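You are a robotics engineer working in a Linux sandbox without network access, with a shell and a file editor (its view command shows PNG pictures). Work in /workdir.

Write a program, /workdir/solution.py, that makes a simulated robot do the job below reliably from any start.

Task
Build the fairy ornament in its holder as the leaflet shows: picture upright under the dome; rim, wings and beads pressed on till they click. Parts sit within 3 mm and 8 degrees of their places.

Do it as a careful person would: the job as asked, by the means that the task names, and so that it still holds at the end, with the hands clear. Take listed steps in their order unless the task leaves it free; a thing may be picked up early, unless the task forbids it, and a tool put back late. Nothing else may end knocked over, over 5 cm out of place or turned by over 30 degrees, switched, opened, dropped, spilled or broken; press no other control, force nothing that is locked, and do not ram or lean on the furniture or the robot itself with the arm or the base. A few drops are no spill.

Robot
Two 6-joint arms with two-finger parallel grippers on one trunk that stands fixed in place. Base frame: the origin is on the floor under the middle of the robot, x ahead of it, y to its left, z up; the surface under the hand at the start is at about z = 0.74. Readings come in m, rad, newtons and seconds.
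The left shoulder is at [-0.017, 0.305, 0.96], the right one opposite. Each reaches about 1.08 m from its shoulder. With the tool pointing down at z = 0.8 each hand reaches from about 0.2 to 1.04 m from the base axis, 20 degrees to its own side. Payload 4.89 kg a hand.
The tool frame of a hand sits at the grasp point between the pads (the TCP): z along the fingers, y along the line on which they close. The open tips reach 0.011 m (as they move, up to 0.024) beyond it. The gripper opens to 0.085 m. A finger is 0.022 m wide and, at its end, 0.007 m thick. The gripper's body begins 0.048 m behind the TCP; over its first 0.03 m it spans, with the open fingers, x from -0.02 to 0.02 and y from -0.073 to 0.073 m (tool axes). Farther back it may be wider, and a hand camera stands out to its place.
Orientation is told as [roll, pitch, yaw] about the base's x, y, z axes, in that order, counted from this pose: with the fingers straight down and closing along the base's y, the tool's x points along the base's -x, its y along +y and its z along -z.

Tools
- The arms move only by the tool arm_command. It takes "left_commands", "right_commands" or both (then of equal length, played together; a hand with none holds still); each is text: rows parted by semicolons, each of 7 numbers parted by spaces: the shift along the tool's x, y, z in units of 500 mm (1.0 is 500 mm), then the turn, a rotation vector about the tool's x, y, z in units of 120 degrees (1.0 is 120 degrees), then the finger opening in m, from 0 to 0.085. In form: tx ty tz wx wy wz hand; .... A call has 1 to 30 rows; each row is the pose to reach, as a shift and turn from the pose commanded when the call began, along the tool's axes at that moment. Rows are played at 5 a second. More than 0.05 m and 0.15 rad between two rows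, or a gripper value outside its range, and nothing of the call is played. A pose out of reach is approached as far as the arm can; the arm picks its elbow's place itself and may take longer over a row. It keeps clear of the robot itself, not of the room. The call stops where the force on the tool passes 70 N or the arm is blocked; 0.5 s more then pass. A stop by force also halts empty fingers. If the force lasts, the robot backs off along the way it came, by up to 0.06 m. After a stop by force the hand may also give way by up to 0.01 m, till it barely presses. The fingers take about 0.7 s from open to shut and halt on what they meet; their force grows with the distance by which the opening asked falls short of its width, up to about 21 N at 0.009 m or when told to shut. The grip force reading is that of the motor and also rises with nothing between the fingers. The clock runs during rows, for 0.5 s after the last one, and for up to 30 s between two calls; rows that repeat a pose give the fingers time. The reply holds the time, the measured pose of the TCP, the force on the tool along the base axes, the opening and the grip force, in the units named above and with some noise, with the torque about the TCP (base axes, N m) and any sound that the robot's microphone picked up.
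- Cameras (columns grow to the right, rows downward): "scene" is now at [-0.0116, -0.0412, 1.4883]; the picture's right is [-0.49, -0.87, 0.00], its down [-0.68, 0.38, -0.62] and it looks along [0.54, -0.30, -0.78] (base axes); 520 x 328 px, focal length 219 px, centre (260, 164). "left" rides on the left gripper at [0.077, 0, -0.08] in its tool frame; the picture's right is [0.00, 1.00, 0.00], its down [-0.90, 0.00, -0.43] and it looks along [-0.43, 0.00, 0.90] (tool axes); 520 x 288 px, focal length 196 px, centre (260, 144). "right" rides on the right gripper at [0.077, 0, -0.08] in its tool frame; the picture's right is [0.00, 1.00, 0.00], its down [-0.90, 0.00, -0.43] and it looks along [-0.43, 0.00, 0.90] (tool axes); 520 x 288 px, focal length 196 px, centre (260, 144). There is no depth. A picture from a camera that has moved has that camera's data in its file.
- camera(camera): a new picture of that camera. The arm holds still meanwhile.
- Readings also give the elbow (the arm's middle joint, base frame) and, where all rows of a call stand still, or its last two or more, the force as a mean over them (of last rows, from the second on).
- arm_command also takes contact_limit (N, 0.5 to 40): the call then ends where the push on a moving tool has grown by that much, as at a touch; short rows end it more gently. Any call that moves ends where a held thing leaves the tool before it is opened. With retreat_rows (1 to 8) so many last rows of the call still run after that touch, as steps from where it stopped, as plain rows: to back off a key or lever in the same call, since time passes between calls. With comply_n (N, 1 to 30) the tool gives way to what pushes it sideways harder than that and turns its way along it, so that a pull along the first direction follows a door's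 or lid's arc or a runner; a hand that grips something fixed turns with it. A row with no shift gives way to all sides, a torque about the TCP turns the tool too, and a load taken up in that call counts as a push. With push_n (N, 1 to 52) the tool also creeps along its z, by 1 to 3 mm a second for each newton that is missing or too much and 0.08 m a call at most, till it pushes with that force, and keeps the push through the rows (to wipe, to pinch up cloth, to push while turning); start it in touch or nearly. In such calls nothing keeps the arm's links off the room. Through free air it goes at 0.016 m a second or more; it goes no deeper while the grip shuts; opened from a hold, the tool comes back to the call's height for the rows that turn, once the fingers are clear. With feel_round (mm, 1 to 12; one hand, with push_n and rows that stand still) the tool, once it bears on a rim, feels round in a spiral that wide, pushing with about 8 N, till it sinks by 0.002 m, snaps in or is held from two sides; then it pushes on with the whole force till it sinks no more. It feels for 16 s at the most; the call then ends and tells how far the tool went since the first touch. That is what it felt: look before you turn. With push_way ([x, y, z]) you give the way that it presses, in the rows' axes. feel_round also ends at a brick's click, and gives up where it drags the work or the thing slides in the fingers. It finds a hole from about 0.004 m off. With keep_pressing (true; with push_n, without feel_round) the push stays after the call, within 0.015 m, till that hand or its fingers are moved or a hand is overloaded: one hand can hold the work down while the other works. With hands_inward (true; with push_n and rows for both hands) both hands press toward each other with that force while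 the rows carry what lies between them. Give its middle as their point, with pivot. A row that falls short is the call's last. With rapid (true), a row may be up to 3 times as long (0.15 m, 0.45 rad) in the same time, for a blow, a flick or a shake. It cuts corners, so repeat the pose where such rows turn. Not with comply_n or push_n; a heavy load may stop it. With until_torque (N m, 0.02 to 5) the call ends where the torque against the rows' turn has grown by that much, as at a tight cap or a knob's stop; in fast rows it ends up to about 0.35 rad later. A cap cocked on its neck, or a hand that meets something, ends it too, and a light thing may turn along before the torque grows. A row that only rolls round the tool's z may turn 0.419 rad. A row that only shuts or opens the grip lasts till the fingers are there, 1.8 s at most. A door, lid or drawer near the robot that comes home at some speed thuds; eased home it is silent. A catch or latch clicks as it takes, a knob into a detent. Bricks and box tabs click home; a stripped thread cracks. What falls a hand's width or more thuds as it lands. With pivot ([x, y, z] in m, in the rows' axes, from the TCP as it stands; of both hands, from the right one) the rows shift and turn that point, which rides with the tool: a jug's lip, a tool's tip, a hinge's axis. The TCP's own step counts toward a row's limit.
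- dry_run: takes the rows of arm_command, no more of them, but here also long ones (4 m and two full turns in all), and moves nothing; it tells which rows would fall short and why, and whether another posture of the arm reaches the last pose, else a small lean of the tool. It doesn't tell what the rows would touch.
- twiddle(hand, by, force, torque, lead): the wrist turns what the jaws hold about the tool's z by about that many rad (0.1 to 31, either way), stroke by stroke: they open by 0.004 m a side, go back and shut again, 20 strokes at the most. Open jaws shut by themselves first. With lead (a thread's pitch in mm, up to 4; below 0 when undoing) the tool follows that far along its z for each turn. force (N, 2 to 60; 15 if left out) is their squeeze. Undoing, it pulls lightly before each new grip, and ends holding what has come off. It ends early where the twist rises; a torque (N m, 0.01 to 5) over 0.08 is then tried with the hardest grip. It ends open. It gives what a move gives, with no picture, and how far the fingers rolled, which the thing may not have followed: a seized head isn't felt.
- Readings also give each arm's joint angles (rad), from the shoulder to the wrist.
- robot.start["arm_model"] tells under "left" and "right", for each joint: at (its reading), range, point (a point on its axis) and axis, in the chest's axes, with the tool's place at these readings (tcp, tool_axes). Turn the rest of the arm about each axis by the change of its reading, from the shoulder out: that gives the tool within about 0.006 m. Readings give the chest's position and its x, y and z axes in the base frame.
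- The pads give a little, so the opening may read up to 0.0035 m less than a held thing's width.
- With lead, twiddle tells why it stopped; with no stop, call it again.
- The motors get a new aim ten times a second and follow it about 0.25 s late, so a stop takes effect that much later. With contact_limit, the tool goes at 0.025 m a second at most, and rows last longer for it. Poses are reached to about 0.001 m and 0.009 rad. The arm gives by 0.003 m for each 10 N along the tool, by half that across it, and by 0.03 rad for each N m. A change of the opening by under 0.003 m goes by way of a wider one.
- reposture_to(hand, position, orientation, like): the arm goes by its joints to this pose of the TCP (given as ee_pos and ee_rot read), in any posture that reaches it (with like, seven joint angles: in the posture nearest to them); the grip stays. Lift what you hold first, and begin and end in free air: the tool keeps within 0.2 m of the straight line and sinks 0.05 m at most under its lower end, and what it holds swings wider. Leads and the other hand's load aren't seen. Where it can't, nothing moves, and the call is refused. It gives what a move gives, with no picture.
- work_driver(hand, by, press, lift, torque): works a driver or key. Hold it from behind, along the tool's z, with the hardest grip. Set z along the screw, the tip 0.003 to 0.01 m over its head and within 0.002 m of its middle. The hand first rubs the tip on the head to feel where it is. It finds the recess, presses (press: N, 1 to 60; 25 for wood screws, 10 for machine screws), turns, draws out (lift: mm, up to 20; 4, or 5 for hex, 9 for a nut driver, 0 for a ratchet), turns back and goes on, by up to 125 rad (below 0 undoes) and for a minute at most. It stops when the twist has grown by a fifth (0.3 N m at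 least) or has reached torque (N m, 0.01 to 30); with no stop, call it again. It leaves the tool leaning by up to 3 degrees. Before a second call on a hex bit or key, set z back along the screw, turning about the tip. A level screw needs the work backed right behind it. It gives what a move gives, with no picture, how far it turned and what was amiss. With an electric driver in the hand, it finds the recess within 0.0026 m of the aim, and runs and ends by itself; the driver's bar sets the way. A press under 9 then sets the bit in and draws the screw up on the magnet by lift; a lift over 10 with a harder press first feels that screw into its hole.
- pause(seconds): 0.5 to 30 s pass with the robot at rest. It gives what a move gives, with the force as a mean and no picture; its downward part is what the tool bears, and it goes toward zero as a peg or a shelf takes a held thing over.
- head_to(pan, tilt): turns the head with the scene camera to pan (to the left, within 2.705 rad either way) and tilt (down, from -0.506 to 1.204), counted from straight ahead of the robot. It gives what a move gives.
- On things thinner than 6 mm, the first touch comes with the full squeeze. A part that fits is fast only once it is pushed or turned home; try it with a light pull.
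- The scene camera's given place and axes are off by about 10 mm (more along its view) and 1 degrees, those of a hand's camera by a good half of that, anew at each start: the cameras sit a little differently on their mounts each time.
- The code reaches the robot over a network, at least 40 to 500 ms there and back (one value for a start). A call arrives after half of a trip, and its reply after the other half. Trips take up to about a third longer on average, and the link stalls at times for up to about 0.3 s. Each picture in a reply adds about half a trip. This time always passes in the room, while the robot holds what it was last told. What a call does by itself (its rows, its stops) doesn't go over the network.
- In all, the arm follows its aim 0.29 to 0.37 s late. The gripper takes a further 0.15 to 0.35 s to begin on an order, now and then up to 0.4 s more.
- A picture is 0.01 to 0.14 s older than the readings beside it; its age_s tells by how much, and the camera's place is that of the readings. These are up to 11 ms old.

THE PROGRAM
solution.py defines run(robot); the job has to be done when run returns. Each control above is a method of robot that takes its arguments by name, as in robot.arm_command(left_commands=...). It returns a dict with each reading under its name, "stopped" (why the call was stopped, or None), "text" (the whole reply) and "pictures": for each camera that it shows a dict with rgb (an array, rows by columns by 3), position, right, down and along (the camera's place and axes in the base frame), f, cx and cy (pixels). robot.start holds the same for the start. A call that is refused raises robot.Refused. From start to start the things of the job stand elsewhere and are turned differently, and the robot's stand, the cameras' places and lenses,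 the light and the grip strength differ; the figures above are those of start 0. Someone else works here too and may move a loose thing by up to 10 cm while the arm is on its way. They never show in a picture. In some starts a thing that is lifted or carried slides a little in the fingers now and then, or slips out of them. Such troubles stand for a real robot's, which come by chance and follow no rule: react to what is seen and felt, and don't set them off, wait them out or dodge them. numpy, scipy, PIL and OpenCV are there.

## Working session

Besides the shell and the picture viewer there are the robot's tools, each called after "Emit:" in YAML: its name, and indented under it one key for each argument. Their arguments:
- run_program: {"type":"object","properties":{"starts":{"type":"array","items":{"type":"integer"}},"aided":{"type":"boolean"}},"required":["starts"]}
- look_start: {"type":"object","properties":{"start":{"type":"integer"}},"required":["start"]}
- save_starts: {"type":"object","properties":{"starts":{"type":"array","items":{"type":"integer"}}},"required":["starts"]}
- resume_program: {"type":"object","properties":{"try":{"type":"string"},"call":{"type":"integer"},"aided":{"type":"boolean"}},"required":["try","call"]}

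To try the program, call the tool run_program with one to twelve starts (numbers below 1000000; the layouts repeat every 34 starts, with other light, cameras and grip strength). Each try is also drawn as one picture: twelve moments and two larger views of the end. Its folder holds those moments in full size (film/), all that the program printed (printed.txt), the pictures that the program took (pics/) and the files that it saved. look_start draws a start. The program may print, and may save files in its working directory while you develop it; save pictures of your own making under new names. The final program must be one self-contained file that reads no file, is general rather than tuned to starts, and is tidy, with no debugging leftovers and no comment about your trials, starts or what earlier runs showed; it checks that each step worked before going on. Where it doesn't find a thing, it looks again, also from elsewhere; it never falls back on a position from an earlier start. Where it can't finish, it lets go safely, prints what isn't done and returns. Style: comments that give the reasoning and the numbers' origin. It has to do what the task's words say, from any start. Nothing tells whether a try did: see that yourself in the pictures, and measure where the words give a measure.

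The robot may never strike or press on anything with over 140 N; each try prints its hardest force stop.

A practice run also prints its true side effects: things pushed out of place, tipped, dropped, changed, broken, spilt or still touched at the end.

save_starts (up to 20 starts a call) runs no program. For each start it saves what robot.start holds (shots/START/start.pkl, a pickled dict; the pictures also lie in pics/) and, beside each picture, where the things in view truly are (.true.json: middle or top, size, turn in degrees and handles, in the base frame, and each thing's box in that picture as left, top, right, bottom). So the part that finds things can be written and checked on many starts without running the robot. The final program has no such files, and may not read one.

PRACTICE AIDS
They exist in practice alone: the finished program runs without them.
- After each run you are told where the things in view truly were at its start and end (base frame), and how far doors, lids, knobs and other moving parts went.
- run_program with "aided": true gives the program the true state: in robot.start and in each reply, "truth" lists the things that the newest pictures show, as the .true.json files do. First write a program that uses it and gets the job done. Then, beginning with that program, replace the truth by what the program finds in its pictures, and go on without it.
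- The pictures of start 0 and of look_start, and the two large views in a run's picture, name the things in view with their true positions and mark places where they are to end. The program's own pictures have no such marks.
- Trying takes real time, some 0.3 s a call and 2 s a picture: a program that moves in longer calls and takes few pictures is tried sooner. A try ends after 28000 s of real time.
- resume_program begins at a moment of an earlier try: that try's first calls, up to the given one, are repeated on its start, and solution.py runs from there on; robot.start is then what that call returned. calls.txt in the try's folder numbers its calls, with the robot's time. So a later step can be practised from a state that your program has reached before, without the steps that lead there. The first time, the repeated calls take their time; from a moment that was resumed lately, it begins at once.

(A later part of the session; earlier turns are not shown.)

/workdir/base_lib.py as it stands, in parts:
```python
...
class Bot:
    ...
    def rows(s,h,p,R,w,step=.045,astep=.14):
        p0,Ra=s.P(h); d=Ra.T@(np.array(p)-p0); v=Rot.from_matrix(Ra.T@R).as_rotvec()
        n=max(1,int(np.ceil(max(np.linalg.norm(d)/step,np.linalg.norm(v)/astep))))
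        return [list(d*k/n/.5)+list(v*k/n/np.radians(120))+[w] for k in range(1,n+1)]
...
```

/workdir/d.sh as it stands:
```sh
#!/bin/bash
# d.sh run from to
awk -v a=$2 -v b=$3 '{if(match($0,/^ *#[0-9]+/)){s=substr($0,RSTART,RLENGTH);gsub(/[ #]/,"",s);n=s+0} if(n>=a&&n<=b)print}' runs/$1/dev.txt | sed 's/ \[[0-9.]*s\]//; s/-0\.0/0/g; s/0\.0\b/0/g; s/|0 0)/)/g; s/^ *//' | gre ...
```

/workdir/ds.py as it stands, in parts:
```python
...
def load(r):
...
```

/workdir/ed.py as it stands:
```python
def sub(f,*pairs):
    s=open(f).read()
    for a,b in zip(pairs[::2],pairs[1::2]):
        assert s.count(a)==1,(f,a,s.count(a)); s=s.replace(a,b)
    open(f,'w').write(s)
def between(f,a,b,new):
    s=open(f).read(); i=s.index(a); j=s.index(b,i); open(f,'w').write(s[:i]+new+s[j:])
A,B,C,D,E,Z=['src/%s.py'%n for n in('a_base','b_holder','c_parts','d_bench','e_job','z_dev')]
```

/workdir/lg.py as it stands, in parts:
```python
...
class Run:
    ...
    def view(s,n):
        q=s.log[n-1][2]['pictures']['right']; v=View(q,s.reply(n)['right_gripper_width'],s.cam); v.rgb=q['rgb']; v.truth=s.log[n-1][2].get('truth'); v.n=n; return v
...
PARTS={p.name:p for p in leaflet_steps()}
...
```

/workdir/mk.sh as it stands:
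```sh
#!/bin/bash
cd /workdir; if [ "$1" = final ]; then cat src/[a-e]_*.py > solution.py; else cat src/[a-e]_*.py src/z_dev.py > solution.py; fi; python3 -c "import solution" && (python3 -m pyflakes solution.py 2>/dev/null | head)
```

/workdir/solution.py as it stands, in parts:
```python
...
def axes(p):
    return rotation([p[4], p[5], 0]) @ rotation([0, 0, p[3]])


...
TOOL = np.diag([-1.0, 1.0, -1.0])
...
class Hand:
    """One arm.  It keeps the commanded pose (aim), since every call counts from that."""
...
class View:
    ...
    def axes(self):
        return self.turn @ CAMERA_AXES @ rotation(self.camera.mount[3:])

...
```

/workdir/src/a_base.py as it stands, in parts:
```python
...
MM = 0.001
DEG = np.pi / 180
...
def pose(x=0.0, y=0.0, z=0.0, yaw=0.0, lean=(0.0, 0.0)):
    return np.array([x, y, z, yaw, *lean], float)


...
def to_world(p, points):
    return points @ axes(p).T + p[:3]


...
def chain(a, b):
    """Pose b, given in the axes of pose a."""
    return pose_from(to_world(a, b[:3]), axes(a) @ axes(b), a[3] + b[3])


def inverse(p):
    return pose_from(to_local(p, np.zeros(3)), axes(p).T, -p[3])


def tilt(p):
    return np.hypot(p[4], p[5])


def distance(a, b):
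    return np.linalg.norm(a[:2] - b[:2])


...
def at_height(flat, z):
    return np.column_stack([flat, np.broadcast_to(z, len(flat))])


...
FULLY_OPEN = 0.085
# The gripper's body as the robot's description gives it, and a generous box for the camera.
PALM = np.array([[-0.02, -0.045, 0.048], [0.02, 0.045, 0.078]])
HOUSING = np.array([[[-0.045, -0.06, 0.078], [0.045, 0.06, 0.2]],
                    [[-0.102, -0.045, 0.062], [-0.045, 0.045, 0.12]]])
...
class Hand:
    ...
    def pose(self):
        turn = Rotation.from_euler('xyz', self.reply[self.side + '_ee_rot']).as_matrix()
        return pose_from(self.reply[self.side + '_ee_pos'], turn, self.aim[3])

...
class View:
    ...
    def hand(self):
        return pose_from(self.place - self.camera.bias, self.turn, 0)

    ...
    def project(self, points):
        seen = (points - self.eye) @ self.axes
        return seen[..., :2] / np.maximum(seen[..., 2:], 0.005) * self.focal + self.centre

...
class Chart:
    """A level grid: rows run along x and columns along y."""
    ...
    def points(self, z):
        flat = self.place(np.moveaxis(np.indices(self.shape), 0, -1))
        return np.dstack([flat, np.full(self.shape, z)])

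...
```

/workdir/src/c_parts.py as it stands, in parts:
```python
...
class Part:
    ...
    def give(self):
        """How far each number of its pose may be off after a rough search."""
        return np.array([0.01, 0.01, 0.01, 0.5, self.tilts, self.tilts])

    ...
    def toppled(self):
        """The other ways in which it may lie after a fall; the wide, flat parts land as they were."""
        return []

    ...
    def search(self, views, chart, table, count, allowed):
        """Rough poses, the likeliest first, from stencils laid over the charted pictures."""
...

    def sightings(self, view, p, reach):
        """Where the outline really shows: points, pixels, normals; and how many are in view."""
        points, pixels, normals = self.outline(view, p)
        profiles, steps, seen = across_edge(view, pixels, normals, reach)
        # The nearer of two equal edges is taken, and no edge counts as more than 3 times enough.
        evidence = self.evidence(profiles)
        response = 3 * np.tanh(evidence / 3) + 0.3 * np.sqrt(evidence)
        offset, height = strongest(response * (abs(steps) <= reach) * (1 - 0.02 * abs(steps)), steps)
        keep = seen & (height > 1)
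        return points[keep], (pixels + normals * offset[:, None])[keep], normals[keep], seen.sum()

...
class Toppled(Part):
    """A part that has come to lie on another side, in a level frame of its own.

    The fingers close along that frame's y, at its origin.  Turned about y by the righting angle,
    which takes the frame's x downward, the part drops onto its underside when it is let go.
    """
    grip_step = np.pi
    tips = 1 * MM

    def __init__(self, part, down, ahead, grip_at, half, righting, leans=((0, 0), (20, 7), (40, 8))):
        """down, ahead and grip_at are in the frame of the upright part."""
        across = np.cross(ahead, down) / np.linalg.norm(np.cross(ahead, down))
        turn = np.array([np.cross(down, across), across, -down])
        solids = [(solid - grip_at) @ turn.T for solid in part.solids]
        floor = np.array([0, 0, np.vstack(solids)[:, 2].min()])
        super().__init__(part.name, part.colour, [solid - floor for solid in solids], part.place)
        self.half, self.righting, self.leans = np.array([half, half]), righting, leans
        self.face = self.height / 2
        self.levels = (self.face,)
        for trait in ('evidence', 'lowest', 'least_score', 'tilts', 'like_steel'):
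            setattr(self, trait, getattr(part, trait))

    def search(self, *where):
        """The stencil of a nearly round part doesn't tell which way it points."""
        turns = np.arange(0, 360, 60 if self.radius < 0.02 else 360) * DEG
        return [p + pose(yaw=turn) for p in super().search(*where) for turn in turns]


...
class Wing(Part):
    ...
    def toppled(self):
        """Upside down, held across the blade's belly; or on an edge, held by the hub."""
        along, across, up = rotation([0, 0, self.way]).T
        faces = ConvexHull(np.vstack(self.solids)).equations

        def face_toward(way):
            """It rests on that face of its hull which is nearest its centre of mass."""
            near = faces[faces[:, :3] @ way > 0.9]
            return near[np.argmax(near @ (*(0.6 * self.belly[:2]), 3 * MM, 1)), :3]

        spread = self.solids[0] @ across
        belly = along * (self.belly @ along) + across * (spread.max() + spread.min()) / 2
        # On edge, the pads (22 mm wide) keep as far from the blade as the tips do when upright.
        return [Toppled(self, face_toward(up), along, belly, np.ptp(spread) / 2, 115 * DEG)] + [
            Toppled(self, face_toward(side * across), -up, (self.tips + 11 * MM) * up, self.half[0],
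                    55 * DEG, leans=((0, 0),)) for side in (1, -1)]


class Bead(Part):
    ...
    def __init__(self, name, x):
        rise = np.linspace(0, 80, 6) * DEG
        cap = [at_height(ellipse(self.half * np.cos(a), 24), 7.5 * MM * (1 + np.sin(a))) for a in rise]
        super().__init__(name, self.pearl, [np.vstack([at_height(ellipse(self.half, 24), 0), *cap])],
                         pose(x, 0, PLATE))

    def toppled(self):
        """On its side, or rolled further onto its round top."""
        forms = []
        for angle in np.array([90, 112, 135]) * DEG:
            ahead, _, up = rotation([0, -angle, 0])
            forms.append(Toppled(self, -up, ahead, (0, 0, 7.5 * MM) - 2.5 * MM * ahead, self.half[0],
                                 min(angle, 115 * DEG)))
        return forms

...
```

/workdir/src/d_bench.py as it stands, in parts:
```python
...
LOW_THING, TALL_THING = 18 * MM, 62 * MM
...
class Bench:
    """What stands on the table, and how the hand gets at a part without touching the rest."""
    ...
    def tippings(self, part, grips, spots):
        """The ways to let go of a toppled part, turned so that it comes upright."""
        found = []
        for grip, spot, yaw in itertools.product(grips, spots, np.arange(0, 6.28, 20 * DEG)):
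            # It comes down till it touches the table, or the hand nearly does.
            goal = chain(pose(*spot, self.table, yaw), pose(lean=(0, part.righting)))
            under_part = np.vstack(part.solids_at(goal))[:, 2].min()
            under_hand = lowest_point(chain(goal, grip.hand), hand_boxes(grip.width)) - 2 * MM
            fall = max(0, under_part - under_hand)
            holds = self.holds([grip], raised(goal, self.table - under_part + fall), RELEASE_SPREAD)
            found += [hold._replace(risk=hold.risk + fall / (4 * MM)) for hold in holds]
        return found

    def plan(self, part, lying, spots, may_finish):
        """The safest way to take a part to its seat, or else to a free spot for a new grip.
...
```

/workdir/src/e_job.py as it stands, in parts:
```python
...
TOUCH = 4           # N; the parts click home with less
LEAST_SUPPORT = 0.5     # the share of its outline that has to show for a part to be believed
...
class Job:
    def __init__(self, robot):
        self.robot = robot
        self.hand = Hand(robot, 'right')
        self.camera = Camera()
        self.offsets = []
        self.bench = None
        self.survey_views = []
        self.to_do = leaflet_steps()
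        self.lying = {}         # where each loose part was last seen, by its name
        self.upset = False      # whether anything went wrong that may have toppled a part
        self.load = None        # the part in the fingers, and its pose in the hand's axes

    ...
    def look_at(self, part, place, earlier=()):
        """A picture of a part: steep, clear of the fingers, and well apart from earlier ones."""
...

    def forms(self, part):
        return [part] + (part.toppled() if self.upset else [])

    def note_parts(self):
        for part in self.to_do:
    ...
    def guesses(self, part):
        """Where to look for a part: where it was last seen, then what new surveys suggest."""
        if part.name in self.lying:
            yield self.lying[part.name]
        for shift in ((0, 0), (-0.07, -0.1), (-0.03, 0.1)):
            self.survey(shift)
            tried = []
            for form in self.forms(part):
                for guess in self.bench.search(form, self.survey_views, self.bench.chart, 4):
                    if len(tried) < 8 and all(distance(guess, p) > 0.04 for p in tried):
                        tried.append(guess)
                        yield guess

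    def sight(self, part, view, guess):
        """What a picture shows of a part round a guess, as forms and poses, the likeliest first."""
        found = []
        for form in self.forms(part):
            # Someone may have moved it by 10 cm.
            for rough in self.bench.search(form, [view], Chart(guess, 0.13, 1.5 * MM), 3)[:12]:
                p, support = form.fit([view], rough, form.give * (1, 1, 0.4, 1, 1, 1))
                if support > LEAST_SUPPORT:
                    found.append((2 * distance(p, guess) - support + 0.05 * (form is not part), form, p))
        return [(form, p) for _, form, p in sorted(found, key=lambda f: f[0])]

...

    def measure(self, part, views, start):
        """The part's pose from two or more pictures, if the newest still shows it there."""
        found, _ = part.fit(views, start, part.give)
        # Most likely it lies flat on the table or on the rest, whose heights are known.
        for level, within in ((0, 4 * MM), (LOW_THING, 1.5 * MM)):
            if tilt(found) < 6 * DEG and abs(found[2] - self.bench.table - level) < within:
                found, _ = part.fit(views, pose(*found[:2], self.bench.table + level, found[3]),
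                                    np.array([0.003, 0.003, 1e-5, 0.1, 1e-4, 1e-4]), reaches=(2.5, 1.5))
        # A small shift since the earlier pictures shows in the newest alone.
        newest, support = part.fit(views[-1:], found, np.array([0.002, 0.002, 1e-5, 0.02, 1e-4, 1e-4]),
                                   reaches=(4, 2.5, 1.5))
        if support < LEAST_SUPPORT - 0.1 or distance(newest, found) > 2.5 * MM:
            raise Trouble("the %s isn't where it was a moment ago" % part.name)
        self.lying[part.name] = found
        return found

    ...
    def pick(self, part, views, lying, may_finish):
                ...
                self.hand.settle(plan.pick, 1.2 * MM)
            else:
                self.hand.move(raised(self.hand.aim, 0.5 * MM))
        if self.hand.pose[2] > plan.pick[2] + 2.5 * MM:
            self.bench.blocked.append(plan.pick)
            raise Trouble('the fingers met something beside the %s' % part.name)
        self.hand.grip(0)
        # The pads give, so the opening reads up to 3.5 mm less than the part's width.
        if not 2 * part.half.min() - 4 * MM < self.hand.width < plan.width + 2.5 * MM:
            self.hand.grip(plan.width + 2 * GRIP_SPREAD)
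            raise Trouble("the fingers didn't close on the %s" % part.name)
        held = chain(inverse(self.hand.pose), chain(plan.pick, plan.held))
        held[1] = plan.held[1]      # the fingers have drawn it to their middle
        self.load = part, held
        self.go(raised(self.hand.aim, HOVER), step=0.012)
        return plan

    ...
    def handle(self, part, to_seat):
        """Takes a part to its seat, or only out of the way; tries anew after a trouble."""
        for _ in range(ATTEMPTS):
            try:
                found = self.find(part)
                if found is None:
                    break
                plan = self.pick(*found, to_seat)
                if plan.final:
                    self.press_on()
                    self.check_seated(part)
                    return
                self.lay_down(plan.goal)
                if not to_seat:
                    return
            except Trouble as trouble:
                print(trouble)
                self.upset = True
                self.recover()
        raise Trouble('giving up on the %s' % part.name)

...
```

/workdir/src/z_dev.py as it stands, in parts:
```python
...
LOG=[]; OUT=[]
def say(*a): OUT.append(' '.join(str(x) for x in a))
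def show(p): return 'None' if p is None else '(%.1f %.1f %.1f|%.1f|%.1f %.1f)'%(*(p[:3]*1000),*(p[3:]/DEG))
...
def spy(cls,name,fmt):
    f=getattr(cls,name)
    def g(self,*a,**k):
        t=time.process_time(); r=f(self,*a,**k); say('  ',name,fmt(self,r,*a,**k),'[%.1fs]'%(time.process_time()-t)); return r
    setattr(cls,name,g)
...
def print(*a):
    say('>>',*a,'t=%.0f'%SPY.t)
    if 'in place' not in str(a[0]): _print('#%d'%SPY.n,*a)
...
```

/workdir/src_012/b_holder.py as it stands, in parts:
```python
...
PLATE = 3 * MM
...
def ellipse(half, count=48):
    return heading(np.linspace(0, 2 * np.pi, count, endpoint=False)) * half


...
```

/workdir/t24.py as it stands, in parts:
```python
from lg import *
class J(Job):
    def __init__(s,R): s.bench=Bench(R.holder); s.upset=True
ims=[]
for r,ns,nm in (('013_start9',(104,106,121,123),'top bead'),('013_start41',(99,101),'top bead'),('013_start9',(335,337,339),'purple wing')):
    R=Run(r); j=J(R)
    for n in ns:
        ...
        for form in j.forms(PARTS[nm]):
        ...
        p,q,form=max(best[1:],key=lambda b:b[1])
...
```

```bash
cd /workdir && cat > p3.py <<'E'
from ed import *
sub(C,'''        rise = np.linspace(0, 80, 6) * DEG
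        cap = [at_height(ellipse(self.half * np.cos(a), 24), 7.5 * MM * (1 + np.sin(a))) for a in rise]
        super().__init__(name, self.pearl, [np.vstack([at_height(ellipse(self.half, 24), 0), *cap])],
                         pose(x, 0, PLATE))
''','''        cap = [(7.5 * np.cos(a), 8 + 6.5 * np.sin(a)) for a in np.linspace(0, 80, 6) * DEG]
        rings = [at_height(ellipse(r, 24), z) * MM for r, z in [(6.5, 0), (7.5, 1), *cap]]
        super().__init__(name, self.pearl, [np.vstack(rings)], pose(x, 0, PLATE))
''','''        """The stencil of a nearly round part doesn't tell which way it points."""
        turns = np.arange(0, 360, 60 if self.radius < 0.02 else 360) * DEG
        return [p + pose(yaw=turn) for p in super().search(*where) for turn in turns]
''','''        """Stencils don't tell which way a narrow or a nearly round thing points."""
        corners = np.vstack(self.solids)
        middle = pose(*(corners.min(0) + corners.max(0))[:2] / 2)
        turns = np.arange(0, 360, 60 if self.radius < 0.02 else 180) * DEG
        return [chain(chain(p, middle + pose(yaw=turn)), inverse(middle))
                for p in super().search(*where) for turn in turns]

    def fit(self, views, start, give, frame=None, reaches=(10, 6, 4, 2.5, 1.5)):
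        return super().fit(views, start, give, frame, reaches)
''',"'least_score', 'tilts', 'like_steel'","'least_score', 'like_steel'",'''    grip_step = np.pi
    tips = 1 * MM
''','''    grip_step = np.pi
    tips = 1 * MM
    tilts = 0.001
''')
sub(E,"((0, 4 * MM), (LOW_THING, 1.5 * MM))","((0, 5 * MM), (LOW_THING, 1.5 * MM))")
E
python3 p3.py; python3 t24.py
```

```text
104 109 [ 513. -759.  747.] [np.float64(0.75), np.float64(0.79), np.float64(0.82), np.float64(0.89)]
    [ 512.37 -755.46  737.97] [283.3  -0.    0. ]
106 109 [ 513. -759.  747.] [np.float64(0.76), np.float64(0.83), np.float64(0.98), np.float64(0.81)]
    [ 511.79 -756.11  739.9 ] [294.84   0.     0.  ]
121 90 [ 656. -644.  747.] [np.float64(0.84), np.float64(1.0), np.float64(1.0), np.float64(0.84)]
    [ 655.67 -646.79  739.67] [82.92 -0.    0.  ]
123 90 [ 656. -644.  747.] [np.float64(0.96), np.float64(0.93), np.float64(0.89), np.float64(0.8)]
    [ 656.3  -647.29  740.8 ] [88.07 -0.   -0.  ]
99 90 [687. -81. 747.] [np.float64(0.67), np.float64(1.0), np.float64(1.0), np.float64(0.94)]
    [686.33 -78.09 739.17] [292.26   0.     0.  ]
101 90 [687. -81. 747.] [np.float64(0.69), np.float64(1.0), np.float64(0.93), np.float64(0.98)]
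    [685.93 -77.76 741.18] [290.22   0.     0.  ]
335 90 [ 718. -418.  760.] [0, 0, 0, np.float64(0.76)]
    [ 724.85 -388.36  737.79] [329.61  -0.    -0.  ]
337 90 [ 718. -418.  760.] [0, 0, np.float64(0.38), np.float64(0.75)]
    [ 723.07 -389.55  737.61] [329.75  -0.    -0.  ]
339 90 [ 718. -418.  760.] [np.float64(0.41), np.float64(0.39), np.float64(0.4), np.float64(0.96)]
    [ 722.36 -391.52  738.77] [329.99  -0.    -0.  ]
```

View /workdir/v/a.png

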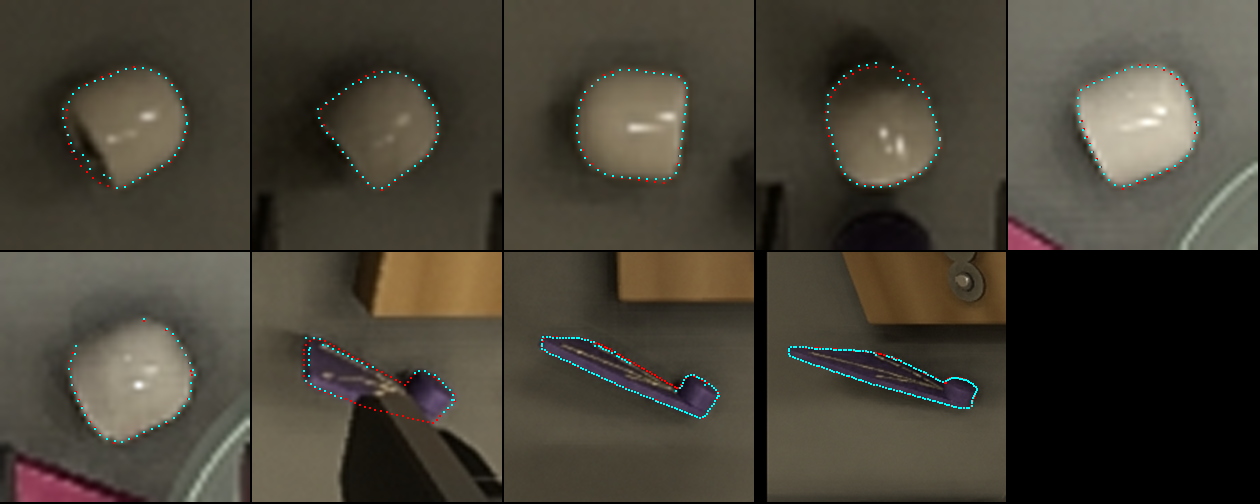

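```bash
cd /workdir && cat > p4.py <<'E'
from ed import *
sub(E,'''    def forms(self, part):
        return [part] + (part.toppled() if self.upset else [])

''','','''            for form in self.forms(part):
                for guess''','''            for form in [part, *part.toppled()]:
                for guess''')
between(E,'    def sight','    def measure(','''    def doubt(self, form):
        """How much better a toppled form has to fit than the upright one."""
        return 0 if not form.righting else 0.03 if self.upset else 0.15

    def sight(self, part, view, guess):
        """The likeliest forms and poses of a part in a picture, the best first."""
        found = []
        for form in [part, *part.toppled()]:
            # Someone may have moved it by 10 cm.
            for rough in self.bench.search(form, [view], Chart(guess, 0.13, 1.5 * MM), 3)[:12]:
                p, support = form.fit([view], rough, form.give * (1, 1, 0.4, 1, 1, 1))
                if support - self.doubt(form) > LEAST_SUPPORT:
                    found.append((support - self.doubt(form) - 2 * distance(p, guess), form, p))
        found.sort(key=lambda f: -f[0])
        return [(form, p) for merit, form, p in found
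                if merit > found[0][0] - 0.3 and distance(p, found[0][2]) < 0.045][:8]

    def find(self, part):
        """The form in which a part lies, close pictures of it and its pose; None if it is nowhere."""
        for guess in self.guesses(part):
            for _ in range(3):
                views = [self.look_at(part, guess)]
                rivals = self.sight(part, views[0], guess)
                if not rivals:
                    break
                form, p = rivals[0]
                if distance(p, guess) > 0.03:
                    guess = p
                    continue
                self.lying[part.name] = p
                if isinstance(part, Dome) or any(other.righting for other, _ in rivals):
                    # In one picture, a ring's lean looks like a turn and a bead's end like its top.
                    views.append(self.look_at(part, p, views))
                    form, p = max(rivals, key=lambda r: r[0].fit(views, r[1], r[0].give)[1] - self.doubt(r[0]))
                    p = self.measure(form, views, p)
                return form, views, p
        return None

''')
E
python3 p4.py; ./mk.sh; sed -n '528,549p' runs/013_start9/calls.txt | tr '\n' ';'; sed -n '484,491p' runs/013_start41/calls.txt | tr '\n' ';'
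```

```text
528 983.1 s arm_command;529 985.4 s arm_command;530 987.3 s arm_command;531 987.5 s camera;532 990.0 s arm_command;533 990.2 s camera;534 991.9 s arm_command;535 992.1 s camera;536 995.9 s arm_command;537 996.1 s camera;538 1001.5 s arm_command;539 1001.6 s camera;540 1006.3 s arm_command;541 1006.5 s camera;542 1008.2 s arm_command;543 1010.7 s arm_command;544 1011.9 s arm_command;545 1013.2 s arm_command;546 1015.5 s arm_command;547 1017.4 s arm_command;548 1019.0 s arm_command;549 1020.6 s arm_command;484 903.0 s arm_command;485 904.1 s arm_command;486 906.5 s arm_command;487 908.5 s arm_command;488 908.8 s camera;489 910.6 s arm_command;490 910.9 s camera;491 912.4 s arm_command;
```

Emit:
resume_program:
  try: "013_start9"
  call: 533
  aided: true

```text
start 9: the program ran to its end; ended at 2112 s after 486 calls; force stops 0; side effects: none; picture: runs/014_start9/film.png
truly, at the start (base frame, m): dusted clay oval middle [0.527, -0.265, 0.761], turned -51.0 degrees; glass dome middle [0.666, -0.224, 0.746], turned -64.0 degrees; brass rim middle [0.67, -0.123, 0.747], turned -131.0 degrees; purple wing middle [0.675, -0.59, 0.746], turned 36.0 degrees; pink wing middle [0.731, -0.323, 0.746], turned 130.0 degrees; green wing middle [0.446, -0.366, 0.746], turned 164.0 degrees; yellow wing middle [0.427, -0.626, 0.746], turned 45.0 degrees; pearl bead middle [0.679, -0.517, 0.747], turned -60.0 degrees; pearl bead middle [0.502, -0.487, 0.747], turned -110.0 degrees; pearl bead middle [0.484, -0.533, 0.747], turned -32.0 degrees; picket fence middle [0.55, -0.005, 0.757], turned -85.0 degrees; window wall middle [0.552, 0.095, 0.771], turned -93.0 degrees; picket fence middle [0.61, -0.005, 0.757], turned -94.0 degrees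; window wall middle [0.622, 0.095, 0.771], turned -84.0 degrees; signpost middle [0.684, 0.016, 0.765], turned -100.0 degrees; plain wall middle [0.552, 0.19, 0.771], turned -86.0 degrees
truly, at the end (base frame, m): dusted clay oval middle [0.61, -0.369, 0.764], turned -90.0 degrees; glass dome middle [0.611, -0.37, 0.773], turned -90.0 degrees; brass rim middle [0.61, -0.37, 0.768], turned -90.0 degrees; purple wing middle [0.644, -0.436, 0.767], turned -91.0 degrees; pink wing middle [0.646, -0.305, 0.767], turned -93.0 degrees; green wing middle [0.577, -0.425, 0.767], turned -89.0 degrees; yellow wing middle [0.576, -0.315, 0.767], turned -90.0 degrees; pearl bead middle [0.563, -0.37, 0.768], turned 171.0 degrees; pearl bead middle [0.657, -0.37, 0.768], turned -143.0 degrees; pearl bead middle [0.541, -0.37, 0.768], turned -47.0 degrees; ornament back middle [0.609, -0.37, 0.764], turned -90.0 degrees; drying rest middle [0.511, -0.232, 0.749], turned -63.0 degrees; leaflet middle [0.912, -0.41, 0.873], turned -90.0 degrees; picket fence middle [0.55, -0.005, 0.757], turned -85.0 degrees; picket fence middle [0.61, -0.005, 0.757], turned -94.0 degrees; signpost middle [0.684, 0.016, 0.765], turned -100.0 degrees
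#50 the oval slipped out of the fingers
#59 the fingers didn't close on the oval
#233 the upper tail bead slipped out of the fingers
#272 the upper tail bead didn't come down on the bare table
#274 the upper tail bead slipped out of the fingers
#407 the lower tail bead didn't go home
calls 486 t 2111.5 cpu 176 left 0
```

```bash
cd /workdir && cat > e.sh <<'E'
#!/bin/bash
# e.sh run from to : events only
./d.sh $1 $2 $3 ${4:-150} | grep -vE '^fit|picture|shows_on_seat True|TOUCH$' | sed 's/final //; s/clicked //; s/stopped in row/stop/; s/(right hand)//; s/; the commanded.*//' | awk '/^plan/{p=$0;next} {if(p!=""){print p;p=""} print}'
E
chmod +x e.sh; ./e.sh 014_start9 40 490 | grep -v "in place" | cut -c1-125
```

```text
#50 stop 5 : the held thing left the tool
>> the oval slipped out of the fingers t=1100
plan pick (607.3 -367.8 787.8|5.4|-3.7 -6.9) w42 True put (609.7 -370.1 784.2|0)
>> the fingers didn't close on the oval t=1118
plan pick (607.3 -371.1 787.4|1.8|0.8 -8.6) w42 True put (609.7 -370.1 784.2|0)
pick held (-0.1 0 -24.1|-0.2|0.1 0) w 41.7
lower high 0.7 False w 41.3 off [0.5 0.1]
plan pick (663.8 -220.7 762.9|25.2) w42 True put (609.7 -370.1 789.9|0)
pick held (-0.4 0 -24.1|0.3) w 41.9
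lower high -0.3 False w 41.9 off [ 0.5 -0.6]
plan pick (655.6 -134.7 763.5|-37.1) w55 True put (609.7 -370.1 784.5|0)
pick held (0.1 0 -23.6|0.1|-0.2 -0.3) w 54.7
lower high 0.1 True w 54.7 off [-0.2 -0.5]
plan pick (727.9 -293.8 768.8|99.4) w16 True put (628.0 -327.6 789.8|-120)
pick held (-0.5 0 -29.8|-239.9|0 0.2) w 15.7
lower high 4.8 False w 14.6 off [-0.8 -0.5]
#133 the right tool went since the first touch: [0.0002, 0004, 0008]; heard: snap; stop 3 : it sank and bears again, or is he
plan pick (665.7 -612.7 768.8|-99.2) w16 True put (631.4 -416.1 789.8|135.0)
pick held (4.9 0 -28.6|-135.0|-0.1 0.1) w 16.3
lower high 5.7 False w 16.3 off [0.2 0.2]
#157 the right tool went since the first touch: [0004, 0.0004, 0054]; heard: snap; stop 3 : it sank and bears again, or is he
plan pick (428.3 -606.0 768.8|60) w16 True put (588.5 -329.6 789.8|-75.0)
pick held (0 0 -29.6|-284.9|0.1 -0.1) w 15.4
lower high 0.1 True w 15.4 off [ 0.5 -0.5]
plan pick (456.5 -382.4 768.8|-30.9) w16 True put (588.5 -410.6 789.8|75.0)
pick held (0.1 0 -28.5|-75.1|-0.1 -0.2) w 15.6
lower high 6.7 False w 14.9 off [ 0.4 -0.3]
#196 the right tool went since the first touch: [0.0002, 0.0004, 0008]; heard: snap; stop 3 : it sank and bears again, or is 
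plan pick (543.0 -741.1 767.6|-5.3) w15 True put (657.1 -370.1 788.6|0)
pick held (-0.5 0 -28.4|-0.2|-0.2 0) w 15.3
lower high 0.1 True w 15.3 off [-0.3 -0.1]
plan pick (410 -766.3 765.1|-40.6) w15 False put (573.7 -542.1 765.1|-130.6)
pick held (-0.9 0 -26.3|-180|0.3 0) w 15.0
#233 stop 19 : the held thing left the tool
>> the upper tail bead slipped out of the fingers t=1507
plan pick (482.6 -724.0 766.4|51.3|31.2 -25.0) w15 False put (448.9 -46.9 764.9|100|-73.9 -13.0)
pick held (-12.5 0 -26.2|-0.2|0.1 40) w 15.0
lower high 6.2 True w 15.0 off [-0.1 -0.3]
>> the upper tail bead didn't come down on the bare table t=1592
#274 stop 9 : the held thing left the tool
>> the upper tail bead slipped out of the fingers t=1601
plan pick (525.3 -660.3 766.4|-102.3|-39.1 8.5) w15 False put (630.4 -192.5 765.8|-80|49.2 8.7)
pick held (-10.5 0 -25.9|0|-0.2 39.9) w 14.8
lower high -0.4 True w 14.8 off [-0.2 -0.1]
plan pick (628.4 -176.0 767.6|-2.1) w15 True put (562.3 -370.1 788.6|0)
pick held (0.2 0 -27.4|0.1|0.1 0) w 15.4
lower high -0.1 True w 15.4 off [0.4 0.5]
plan pick (674.6 -642.1 766.4|-53.3|-32.1 -23.9) w15 False put (581.5 -564.0 764.9|-60|65.0 37.5)
pick held (-11.5 0 -25.0|0.1|-0.1 39.9) w 15.9
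lower high 4.6 True w 15.9 off [0.  0.2]
plan pick (609.7 -584.4 766.4|67.6|-37.0 15.3) w15 False put (433.2 -91.4 779.9|40|32.1 -38.3)
pick held (12.7 0 -26.3|-180.1|-0.1 -40) w 14.9
lower high -3.8 True w 14.9 off [-0.8  0. ]
plan pick (428.9 -97.7 767.6|0) w15 True put (540.3 -370.1 788.6|0)
pick held (0.8 0 -27.7|0|-0.2 0) w 17.3
lower high 7.1 False w 17.3 off [-0.2 -1.2]
#391 the right tool went since the first touch: [0053, 005, 0072]; stop 3 : it sank and bears again, or is held from two side
lower high 6.4 False w 16.7 off [ 0.  -0.2]
#401 the right tool went since the first touch: [0061, 0054, 0086]; stop 3 : it sank and bears again, or is held from two sid
lower high 4.6 False w 15.6 off [ 0.9 -0.2]
#407 the right tool went since the first touch: [0078, 0.0002, 0076]; stop 3 : it sank and bears again, or is held from two s
>> the lower tail bead didn't go home t=1946
lower high -3.0 False w 14.7 off [-0.3 -0.3]
plan pick (602.1 -562.5 766.4|-5.1|3.5 39.8) w15 False put (426.9 -74.1 779.9|0|0 -50)
pick held (11.3 0 -26.0|-179.9|0 -40.2) w 14.9
lower high -3.9 False w 14.9 off [ 0.7 -0.5]
plan pick (383.3 -79.6 767.6|-6.3) w15 True put (540.3 -370.1 788.6|0)
pick held (-0.3 0 -27.1|0.1|-0.2 0) w 15.6
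lower high 0 True w 15.6 off [ 0.9 -0. ]
```

```bash
cd /workdir && cat > t26.py <<'E'
from lg import *
R=Run('014_start9')
for k,(n,a,o) in enumerate(R.log):
    if 'right_ee_rot' in o and 'contact_limit' in a:
        T=Rotation.from_euler('xyz',o['right_ee_rot']).as_matrix()
        if T[2,2]<.7: print(k+1,np.round(o['right_ee_pos'],4),'axis',T[:,2],'F',o['right_wrist_force'],'T',o['right_torque'],(o['stopped'] or '')[:40],np.round(o['right_joint angles'],2))
E
python3 t26.py; ./d.sh 014_start9 368 380 130 | grep -v 'q0.[0-6]' | tail -22
```

```text
271 [ 0.45 -0.05  0.77] axis [-0.17  0.95  0.26] F [0.3, -0.1, 0.1] T [-0.01, 0.03, 0.03]  [ 0.86  1.    0.    1.32  1.14  2.42 -0.31]
272 [ 0.45 -0.05  0.77] axis [-0.17  0.95  0.26] F [-0.1, -2.8, 4.1] T [0.35, -0.02, 0.07] stopped in row 5 (right hand): the force [ 0.86  1.    0.    1.32  1.15  2.42 -0.31]
293 [ 0.63 -0.2   0.78] axis [ 0.03 -0.78  0.63] F [-0.4, -0.8, 0.5] T [-0.01, 0.01, -0.02]  [-0.17  0.68  0.    1.93  2.37  0.71  1.03]
294 [ 0.63 -0.2   0.77] axis [ 0.03 -0.78  0.63] F [0.4, 0.3, 0.2] T [0.05, 0.0, -0.01] stopped in row 13 (right hand): the forc [-0.17  0.7   0.    1.93  2.39  0.71  1.03]
335 [ 0.58 -0.56  0.77] axis [ 0.48 -0.84  0.26] F [0.6, -0.1, 0.0] T [0.0, 0.02, 0.0]  [-0.68  1.06  0.    1.15  0.92  1.22  0.09]
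340 [ 0.58 -0.56  0.77] axis [ 0.48 -0.84  0.26] F [-0.1, 1.0, 2.8] T [-0.21, -0.06, 0.11] stopped in row 7 (right hand): the force [-0.68  1.07  0.    1.15  0.93  1.22  0.1 ]
364 [ 0.43 -0.09  0.79] axis [-0.58 -0.5   0.64] F [-0.7, 0.1, -0.6] T [-0.02, 0.03, -0.01]  [ 0.28  0.81  0.    2.58  4.21  1.25 -0.27]
366 [ 0.43 -0.09  0.78] axis [-0.58 -0.5   0.64] F [-0.4, -0.3, 0.1] T [0.0, 0.0, 0.05]  [ 0.29  0.87  0.    2.56  4.26  1.25 -0.27]
434 [ 0.43 -0.07  0.79] axis [-0.77 -0.02  0.64] F [-0.1, 0.7, 0.3] T [0.02, 0.0, 0.0]  [0.73 0.76 0.   2.39 3.89 2.09 0.55]
439 [ 0.43 -0.07  0.78] axis [-0.77 -0.02  0.64] F [0.0, -0.5, -0.9] T [0.0, -0.02, 0.0]  [0.73 0.8  0.   2.38 3.93 2.09 0.54]
fit lower tail bead T90 n1 (431.2 -98.4 739.6|150) -> (432.1 -99.4 736.6|143.5) q0.97
fit lower tail bead T90 n1 (431.2 -95.6 739.6|210) -> (431.2 -95.1 738.0|231.4) q0.76
fit lower tail bead T90 n1 (426.3 -98.4 739.6|390) -> (426.6 -100.1 737.1|403.9) q0.74
fit lower tail bead T90 n1 (428.7 -99.8 739.6|450) -> (427.4 -100.3 737.4|413.1) q0.80
fit lower tail bead T112 n1 (426.7 -101.4 739.6|60) -> (426.9 -100.2 737.1|48.9) q0.72
fit lower tail bead T112 n1 (430.3 -101.4 739.6|120) -> (431.8 -99.8 736.1|135.9) q0.75
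fit lower tail bead T115 n1 (430.8 -100.4 739.6|490) -> (432.5 -99.0 737.2|513.4) q0.82
fit lower tail bead T115 n1 (432.1 -96.8 739.6|550) -> (432.1 -93.9 737.6|587.5) q0.70
#375 picture
fit lower tail bead T90 n2 (432.1 -99.4 736.6|143.5) -> (430.8 -99.8 740.6|138.9) q0.84
fit lower tail bead n2 (428.7 -97.7 740.2|9.8) -> (428.0 -97.5 743.2|14.0) q0.90
fit lower tail bead T115 n2 (432.5 -99.0 737.2|513.4) -> (430.7 -100 740.9|495.3) q0.83
fit lower tail bead T90 n2 (431.2 -95.1 738.0|231.4) -> (429.7 -94.6 742.0|239.3) q0.75
fit lower tail bead T112 n2 (431.8 -99.8 736.1|135.9) -> (430.6 -99.6 741.4|143.4) q0.73
fit lower tail bead n2 (428.7 -97.7 740.2|9.8) -> (428.0 -97.5 743.2|14.0) q0.90
fit lower tail bead n1 (428.7 -97.6 739.6|13.8) -> (427.1 -96.9 739.6|13.8) q0.83
plan pick (428.7 -97.6 767.6|-1.2) w15 final True put (540.3 -370.1 788.6|0)
#378 picture
fit lower tail bead n3 (428.7 -97.6 739.6|13.8) -> (428.0 -97.7 742.5|14.9) q0.82
fit lower tail bead n1 (428.9 -97.7 739.6|15.0) -> (429.5 -98.2 739.6|15.0) q0.83
plan pick (428.9 -97.7 767.6|0) w15 final True put (540.3 -370.1 788.6|0)
pick held (0.8 0 -27.7|0|-0.2 0) w 17.3
```

```bash
cd /workdir && cat > p5.py <<'E'
from ed import *
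sub(A,'''# The gripper's body as the robot's description gives it, and a generous box for the camera.''','''# The gripper's body as the robot's description gives it, then its wider back (felt against the
# table) and a generous box for the camera.''',"[[[-0.045, -0.06, 0.078], [0.045, 0.06, 0.2]],","[[[-0.045, -0.06, 0.07], [0.053, 0.06, 0.2]],")
sub(C,"np.ptp(spread) / 2, 115 * DEG)","np.ptp(spread) / 2, 108 * DEG)",'''            forms.append(Toppled(self, -up, ahead, (0, 0, 7.5 * MM) - 2.5 * MM * ahead, self.half[0],
                                 min(angle, 115 * DEG)))''','''            forms.append(Toppled(self, -up, ahead, (0, 0, 8 * MM) - 2.5 * MM * ahead, self.half[0],
                                 min(angle, 100 * DEG)))''')
sub(D,"hold.risk + fall / (4 * MM)","hold.risk + (fall / (8 * MM)) ** 2")
sub(E,"self.hand.width < plan.width + 2.5 * MM","self.hand.width < plan.width + 1.3 * MM")
E
python3 p5.py; cat > t27.py <<'E'
from lg import *
b=PARTS['top bead']; forms=[b]+b.toppled()
def score(form,V,p):
    seen=[form.sightings(v,p,1.5) for v in V]
    m=np.concatenate([((v.project(to_world(p,a))-f)*n).sum(1) for v,(a,f,n,_) in zip(V,seen)]); N=sum(s[3] for s in seen)
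    return (abs(m)<.8).sum()/N, np.clip(1-(m/1.1)**2,0,1).sum()/N, np.exp(-m**2/2/.4**2).sum()/N
for r in sys.argv[1:]:
    R=Run(r); bench=Bench(R.holder); last=None
    for n,n2 in zip(R.pics,R.pics[1:]):
        F=[f for f in R.d['fits'] if f[0]==n2 and 'bead' in f[1] and f[4] is None]
        if not F or not [f for f in R.d['fits'] if f[0]==n and 'bead' in f[1] and f[4] is None]: continue
        V=[R.view(n),R.view(n2)]
        if V[0].opening<.08 or distance(V[0].eye,V[1].eye)<.02: continue
        TT=[min([t for t in v.truth if 'bead' in t['name']],key=lambda t:distance(np.array(t['centre']),F[-1][3])) for v in V]
        t=TT[0]; c=np.array(t['centre'])
        if distance(c,np.array(TT[1]['centre']))>.002 or c[2]>.75 or distance(c,V[0].eye)>.08: continue
        rough=pose(*c[:2],bench.table); res=[]
        for zg in (.01,1e-5):
            S=[]
            for form in forms:
                st=[rough] if form is b else [chain(rough+pose(yaw=a*DEG),pose(-.0025)) for a in range(0,360,60)]
                g=form.give.copy(); g[2]=zg
                S.append(np.max([score(form,V,form.fit(V,p,g)[0]) for p in st],0))
            S=np.array(S); res.append(S[0]-S[1:].max(0))
        print(r[4:],n,'tilt',t['tilt'],'open' if V[1].opening>.08 else 'hover',*res,S[0],'<<' if t['tilt']>20 else '')
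E
python3 t27.py 013_start9 013_start41 014_start9
```

```text
start9 37 tilt 0 hover [0.21 0.23 0.26] [0.19 0.19 0.19] [0.98 0.91 0.79] 
start9 57 tilt 0 open [0.27 0.31 0.31] [0.32 0.26 0.22] [0.93 0.84 0.69] 
start9 59 tilt 0 hover [0.2  0.22 0.24] [0.2  0.19 0.19] [0.96 0.89 0.76] 
start9 71 tilt 0 hover [0.23 0.2  0.15] [0.24 0.22 0.18] [0.96 0.87 0.71] 
start9 87 tilt 0 hover [0.19 0.18 0.16] [0.2  0.12 0.08] [0.96 0.84 0.69] 
start9 104 tilt 109 hover [-0.23 -0.2  -0.18] [-0.25 -0.22 -0.22] [0.66 0.63 0.54] <<
start9 121 tilt 90 hover [-0.1  -0.08 -0.08] [-0.33 -0.31 -0.32] [0.61 0.56 0.42] <<
start41 37 tilt 0 hover [0.18 0.2  0.24] [0.19 0.15 0.12] [1.   0.92 0.8 ] 
start41 53 tilt 0 hover [0.26 0.28 0.32] [0.19 0.18 0.17] [0.87 0.83 0.72] 
start41 99 tilt 90 hover [-0.32 -0.31 -0.34] [-0.53 -0.47 -0.47] [0.44 0.43 0.32] <<
start41 111 tilt 0 hover [0.23 0.24 0.25] [0.19 0.13 0.03] [0.96 0.84 0.64] 
start41 128 tilt 0 hover [0.21 0.2  0.21] [0.21 0.18 0.16] [1.   0.93 0.8 ] 
start9 201 tilt 0 open [0.35 0.37 0.39] [0.37 0.37 0.41] [1.   0.98 0.93] 
start9 204 tilt 0 hover [0.23 0.24 0.27] [0.33 0.29 0.26] [0.98 0.91 0.77] 
start9 222 tilt 90 open [-0.17 -0.18 -0.23] [-0.2  -0.22 -0.27] [0.75 0.71 0.58] <<
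start9 225 tilt 90 hover [-0.1  -0.07 -0.07] [-0.19 -0.18 -0.17] [0.76 0.7  0.58] <<
start9 255 tilt 141 open [-0.14 -0.14 -0.18] [-0.29 -0.28 -0.24] [0.66 0.62 0.54] <<
start9 258 tilt 141 hover [-0.13 -0.12 -0.14] [-0.25 -0.24 -0.26] [0.57 0.52 0.41] <<
start9 278 tilt 90 open [-0.24 -0.24 -0.31] [-0.37 -0.38 -0.39] [0.6  0.53 0.41] <<
start9 281 tilt 90 hover [-0.08 -0.07 -0.07] [-0.44 -0.41 -0.41] [0.5  0.47 0.35] <<
start9 298 tilt 0 open [0.32 0.35 0.42] [0.34 0.35 0.39] [1.   0.98 0.94] 
start9 300 tilt 0 hover [0.29 0.33 0.41] [0.27 0.26 0.25] [1.   0.92 0.78] 
start9 318 tilt 141 open [-0.3  -0.25 -0.19] [-0.28 -0.22 -0.15] [0.67 0.65 0.56] <<
start9 321 tilt 141 hover [-0.25 -0.24 -0.3 ] [-0.4  -0.34 -0.29] [0.46 0.43 0.35] <<
start9 346 tilt 90 open [-0.25 -0.26 -0.34] [-0.36 -0.38 -0.37] [0.62 0.56 0.47] <<
start9 348 tilt 90 hover [-0.24 -0.23 -0.27] [-0.48 -0.44 -0.43] [0.52 0.49 0.36] <<
start9 370 tilt 90 open [-0.   -0.    0.01] [-0.03 -0.03 -0.02] [0.84 0.82 0.76] <<
start9 372 tilt 90 open [0.01 0.02 0.02] [-0.1  -0.13 -0.09] [0.67 0.61 0.53] <<
start9 375 tilt 90 hover [-0.12 -0.16 -0.19] [-0.3  -0.25 -0.22] [0.52 0.48 0.38] <<
start9 420 tilt 109 open [-0.05 -0.04 -0.06] [-0.11 -0.11 -0.14] [0.82 0.77 0.67] <<
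start9 422 tilt 109 hover [-0.24 -0.28 -0.3 ] [-0.34 -0.32 -0.34] [0.63 0.59 0.49] <<
start9 443 tilt 0 open [nan nan nan] [nan nan nan] [nan nan nan] 
start9 465 tilt 0 open [0.38 0.39 0.45] [0.41 0.39 0.43] [1.   0.96 0.9 ] 
start9 468 tilt 0 hover [0.26 0.3  0.31] [0.27 0.24 0.22] [0.96 0.87 0.72] /workdir/t27.py:6: RuntimeWarning: invalid value encountered in scalar divide
  return (abs(m)<.8).sum()/N, np.clip(1-(m/1.1)**2,0,1).sum()/N, np.exp(-m**2/2/.4**2).sum()/N
```

```bash
cd /workdir && cat > p6.py <<'E'
from ed import *
between(E,'    def doubt','    def sight','')
sub(E,'''                if support - self.doubt(form) > LEAST_SUPPORT:
                    found.append((support - self.doubt(form) - 2 * distance(p, guess), form, p))
''','''                if support > LEAST_SUPPORT:
                    found.append((support - 2 * distance(p, guess), form, p))
''','''                    form, p = max(rivals, key=lambda r: r[0].fit(views, r[1], r[0].give)[1] - self.doubt(r[0]))
''','''                    form, p = max(rivals, key=lambda rival: self.resting(*rival, views)[1])
''','''        self.upset = False      # whether anything went wrong that may have toppled a part
''','','''                self.upset = True
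''','')
between(E,'    def measure(','        # A small shift since','''    def resting(self, part, start, views):
        """A part's pose from two or more pictures, and the share of its outline that shows."""
        found, support = part.fit(views, start, part.give)
        # Most likely it lies flat on the table, the rest or the block, whose heights are known.
        for level, within in ((0, 5 * MM), (LOW_THING, 1.5 * MM)):
            if tilt(found) < 6 * DEG and abs(found[2] - self.bench.table - level) < within:
                return part.fit(views, pose(*found[:2], self.bench.table + level, found[3]),
                                np.array([0.003, 0.003, 1e-5, 0.1, 1e-4, 1e-4]), reaches=(2.5, 1.5))
        return found, support

    def measure(self, part, views, start):
        """The part's pose from two or more pictures, if the newest still shows it there."""
        found, _ = self.resting(part, start, views)
''')
E
python3 p6.py; ./mk.sh; cat > t28.py <<'E'
from lg import *
class J(Job):
    def __init__(s,R): s.bench=Bench(R.holder)
for r in sys.argv[1:]:
    R=Run(r); j=J(R); out=[]
    for n,n2 in zip(R.pics,R.pics[1:]):
        F=[f for f in R.d['fits'] if f[0]==n2 and f[4] is None]; F1=[f for f in R.d['fits'] if f[0]==n and f[4] is None]
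        if not F or not F1 or F[0][1]!=F1[0][1] or not('bead' in F[0][1] or 'wing' in F[0][1]): continue
        V=[R.view(n),R.view(n2)]
        if V[0].opening<.08 or V[1].opening>.08: continue
        part=PARTS[F[0][1]]; riv=j.sight(part,V[0],F[0][2])
        if not riv: out.append('none%d'%n); continue
        if not any(f.righting for f,_ in riv): continue
        S=[(j.resting(f,p,V)[1],f) for f,p in riv]
        out.append('%s%d %.2f/%.2f'%(part.name[-4],n,max([s for s,f in S if not f.righting],default=0),max(s for s,f in S if f.righting)))
    print(r,*out,sep='  ',flush=True)
E
nproc; (python3 t28.py 011_start36 011_start41 011_start57 011_start86 > o0.txt &  python3 t28.py 012_start48 012_start51 012_start55 012_start62 012_start65 012_start99 > o1.txt; wait); cat o0.txt o1.txt
```

```text
2
011_start36  b152 0.93/0.72  b236 1.00/0.75  b278 1.00/0.75  b301 1.00/0.70  b322 0.87/0.78
011_start41  b195 0.87/0.68  b217 0.88/0.72  b234 0.84/0.71
011_start57  b182 1.00/0.83  b203 0.93/0.73  b222 1.00/0.80
011_start86  b271 0.81/0.71  b293 0.98/0.86  b315 0.91/0.79
012_start48  b202 1.00/0.73  b223 1.00/0.78  b244 0.96/0.69
012_start51  b149 0.90/0.75  b231 0.88/0.76  b248 0.85/0.70  b265 0.90/0.75
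012_start55  b134 0.93/0.73  b239 0.98/0.79  b254 1.00/0.83  b276 1.00/0.77  b296 1.00/0.77
012_start62  b202 0.81/0.70  b235 0.82/0.70  b257 0.91/0.75  b275 0.97/0.70
012_start65  b236 0.84/0.82  b255 1.00/0.78  b274 0.98/0.75
012_start99  b241 1.00/0.77  b262 0.96/0.75  b280 1.00/0.80
```

```bash
cd /workdir && cat > x_stress.py <<'E'

_play=Hand.play; DROPS=collections.Counter(); RNG=None; RATE=dict(wing=.5,bead=.25,oval=.2,dome=.2,rim=.2)
def play(h,path,options):
    global RNG
    if RNG is None: RNG=np.random.default_rng(int(abs(h.pose[0])*1e6))
    j=JOB
    if h.side=='right' and j.load and not options and len(path)>6 and not j.load[0].righting and DROPS[j.load[0].name]<2 and RNG.random()<RATE[j.load[0].name.split()[-1]]:
        DROPS[j.load[0].name]+=1
        k=RNG.integers(2,len(path)-2); path=(path+path[-1:]*4)[:k+5]; tool=axes(h.aim)@TOOL; rows=[]
        for i,p in enumerate(path):
            shift=(p[:3]-h.aim[:3])@tool/.5; turn=Rotation.from_matrix(tool.T@axes(p)@TOOL).as_rotvec()/(120*DEG)
            rows.append(' '.join('%.6f'%v for v in(*shift,*turn,0 if i<k-2 else h.width+.001)))
        h.reply=h.robot.arm_command(right_commands='; '.join(rows)); h.aim=path[-1]
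        say('   FORCED DROP'); _play(h,[h.aim]*4,{})
        return False
    return _play(h,path,options)
Hand.play=play
def tr(part,p):
    T=[t for t in LOG[-1][2].get('truth',[]) if t['name'][-3:]==part.name[-3:] and ('wing' not in part.name or t['name']==part.name)]
    t=min(T,key=lambda t:distance(np.array(t['centre']),p),default=None); return t and 'true tilt %d z %.0f'%(t['tilt'],t['centre'][2]*1000)
spy(Job,'find',lambda s,r,part:r and '%s T%.0f %s %s'%(part.name,r[0].righting/DEG,show(r[2]),tr(part,r[2])))
E
cat src/[a-e]_*.py src/z_dev.py x_stress.py > solution.py; python3 -c "import solution"
```

```text
(no output)
```

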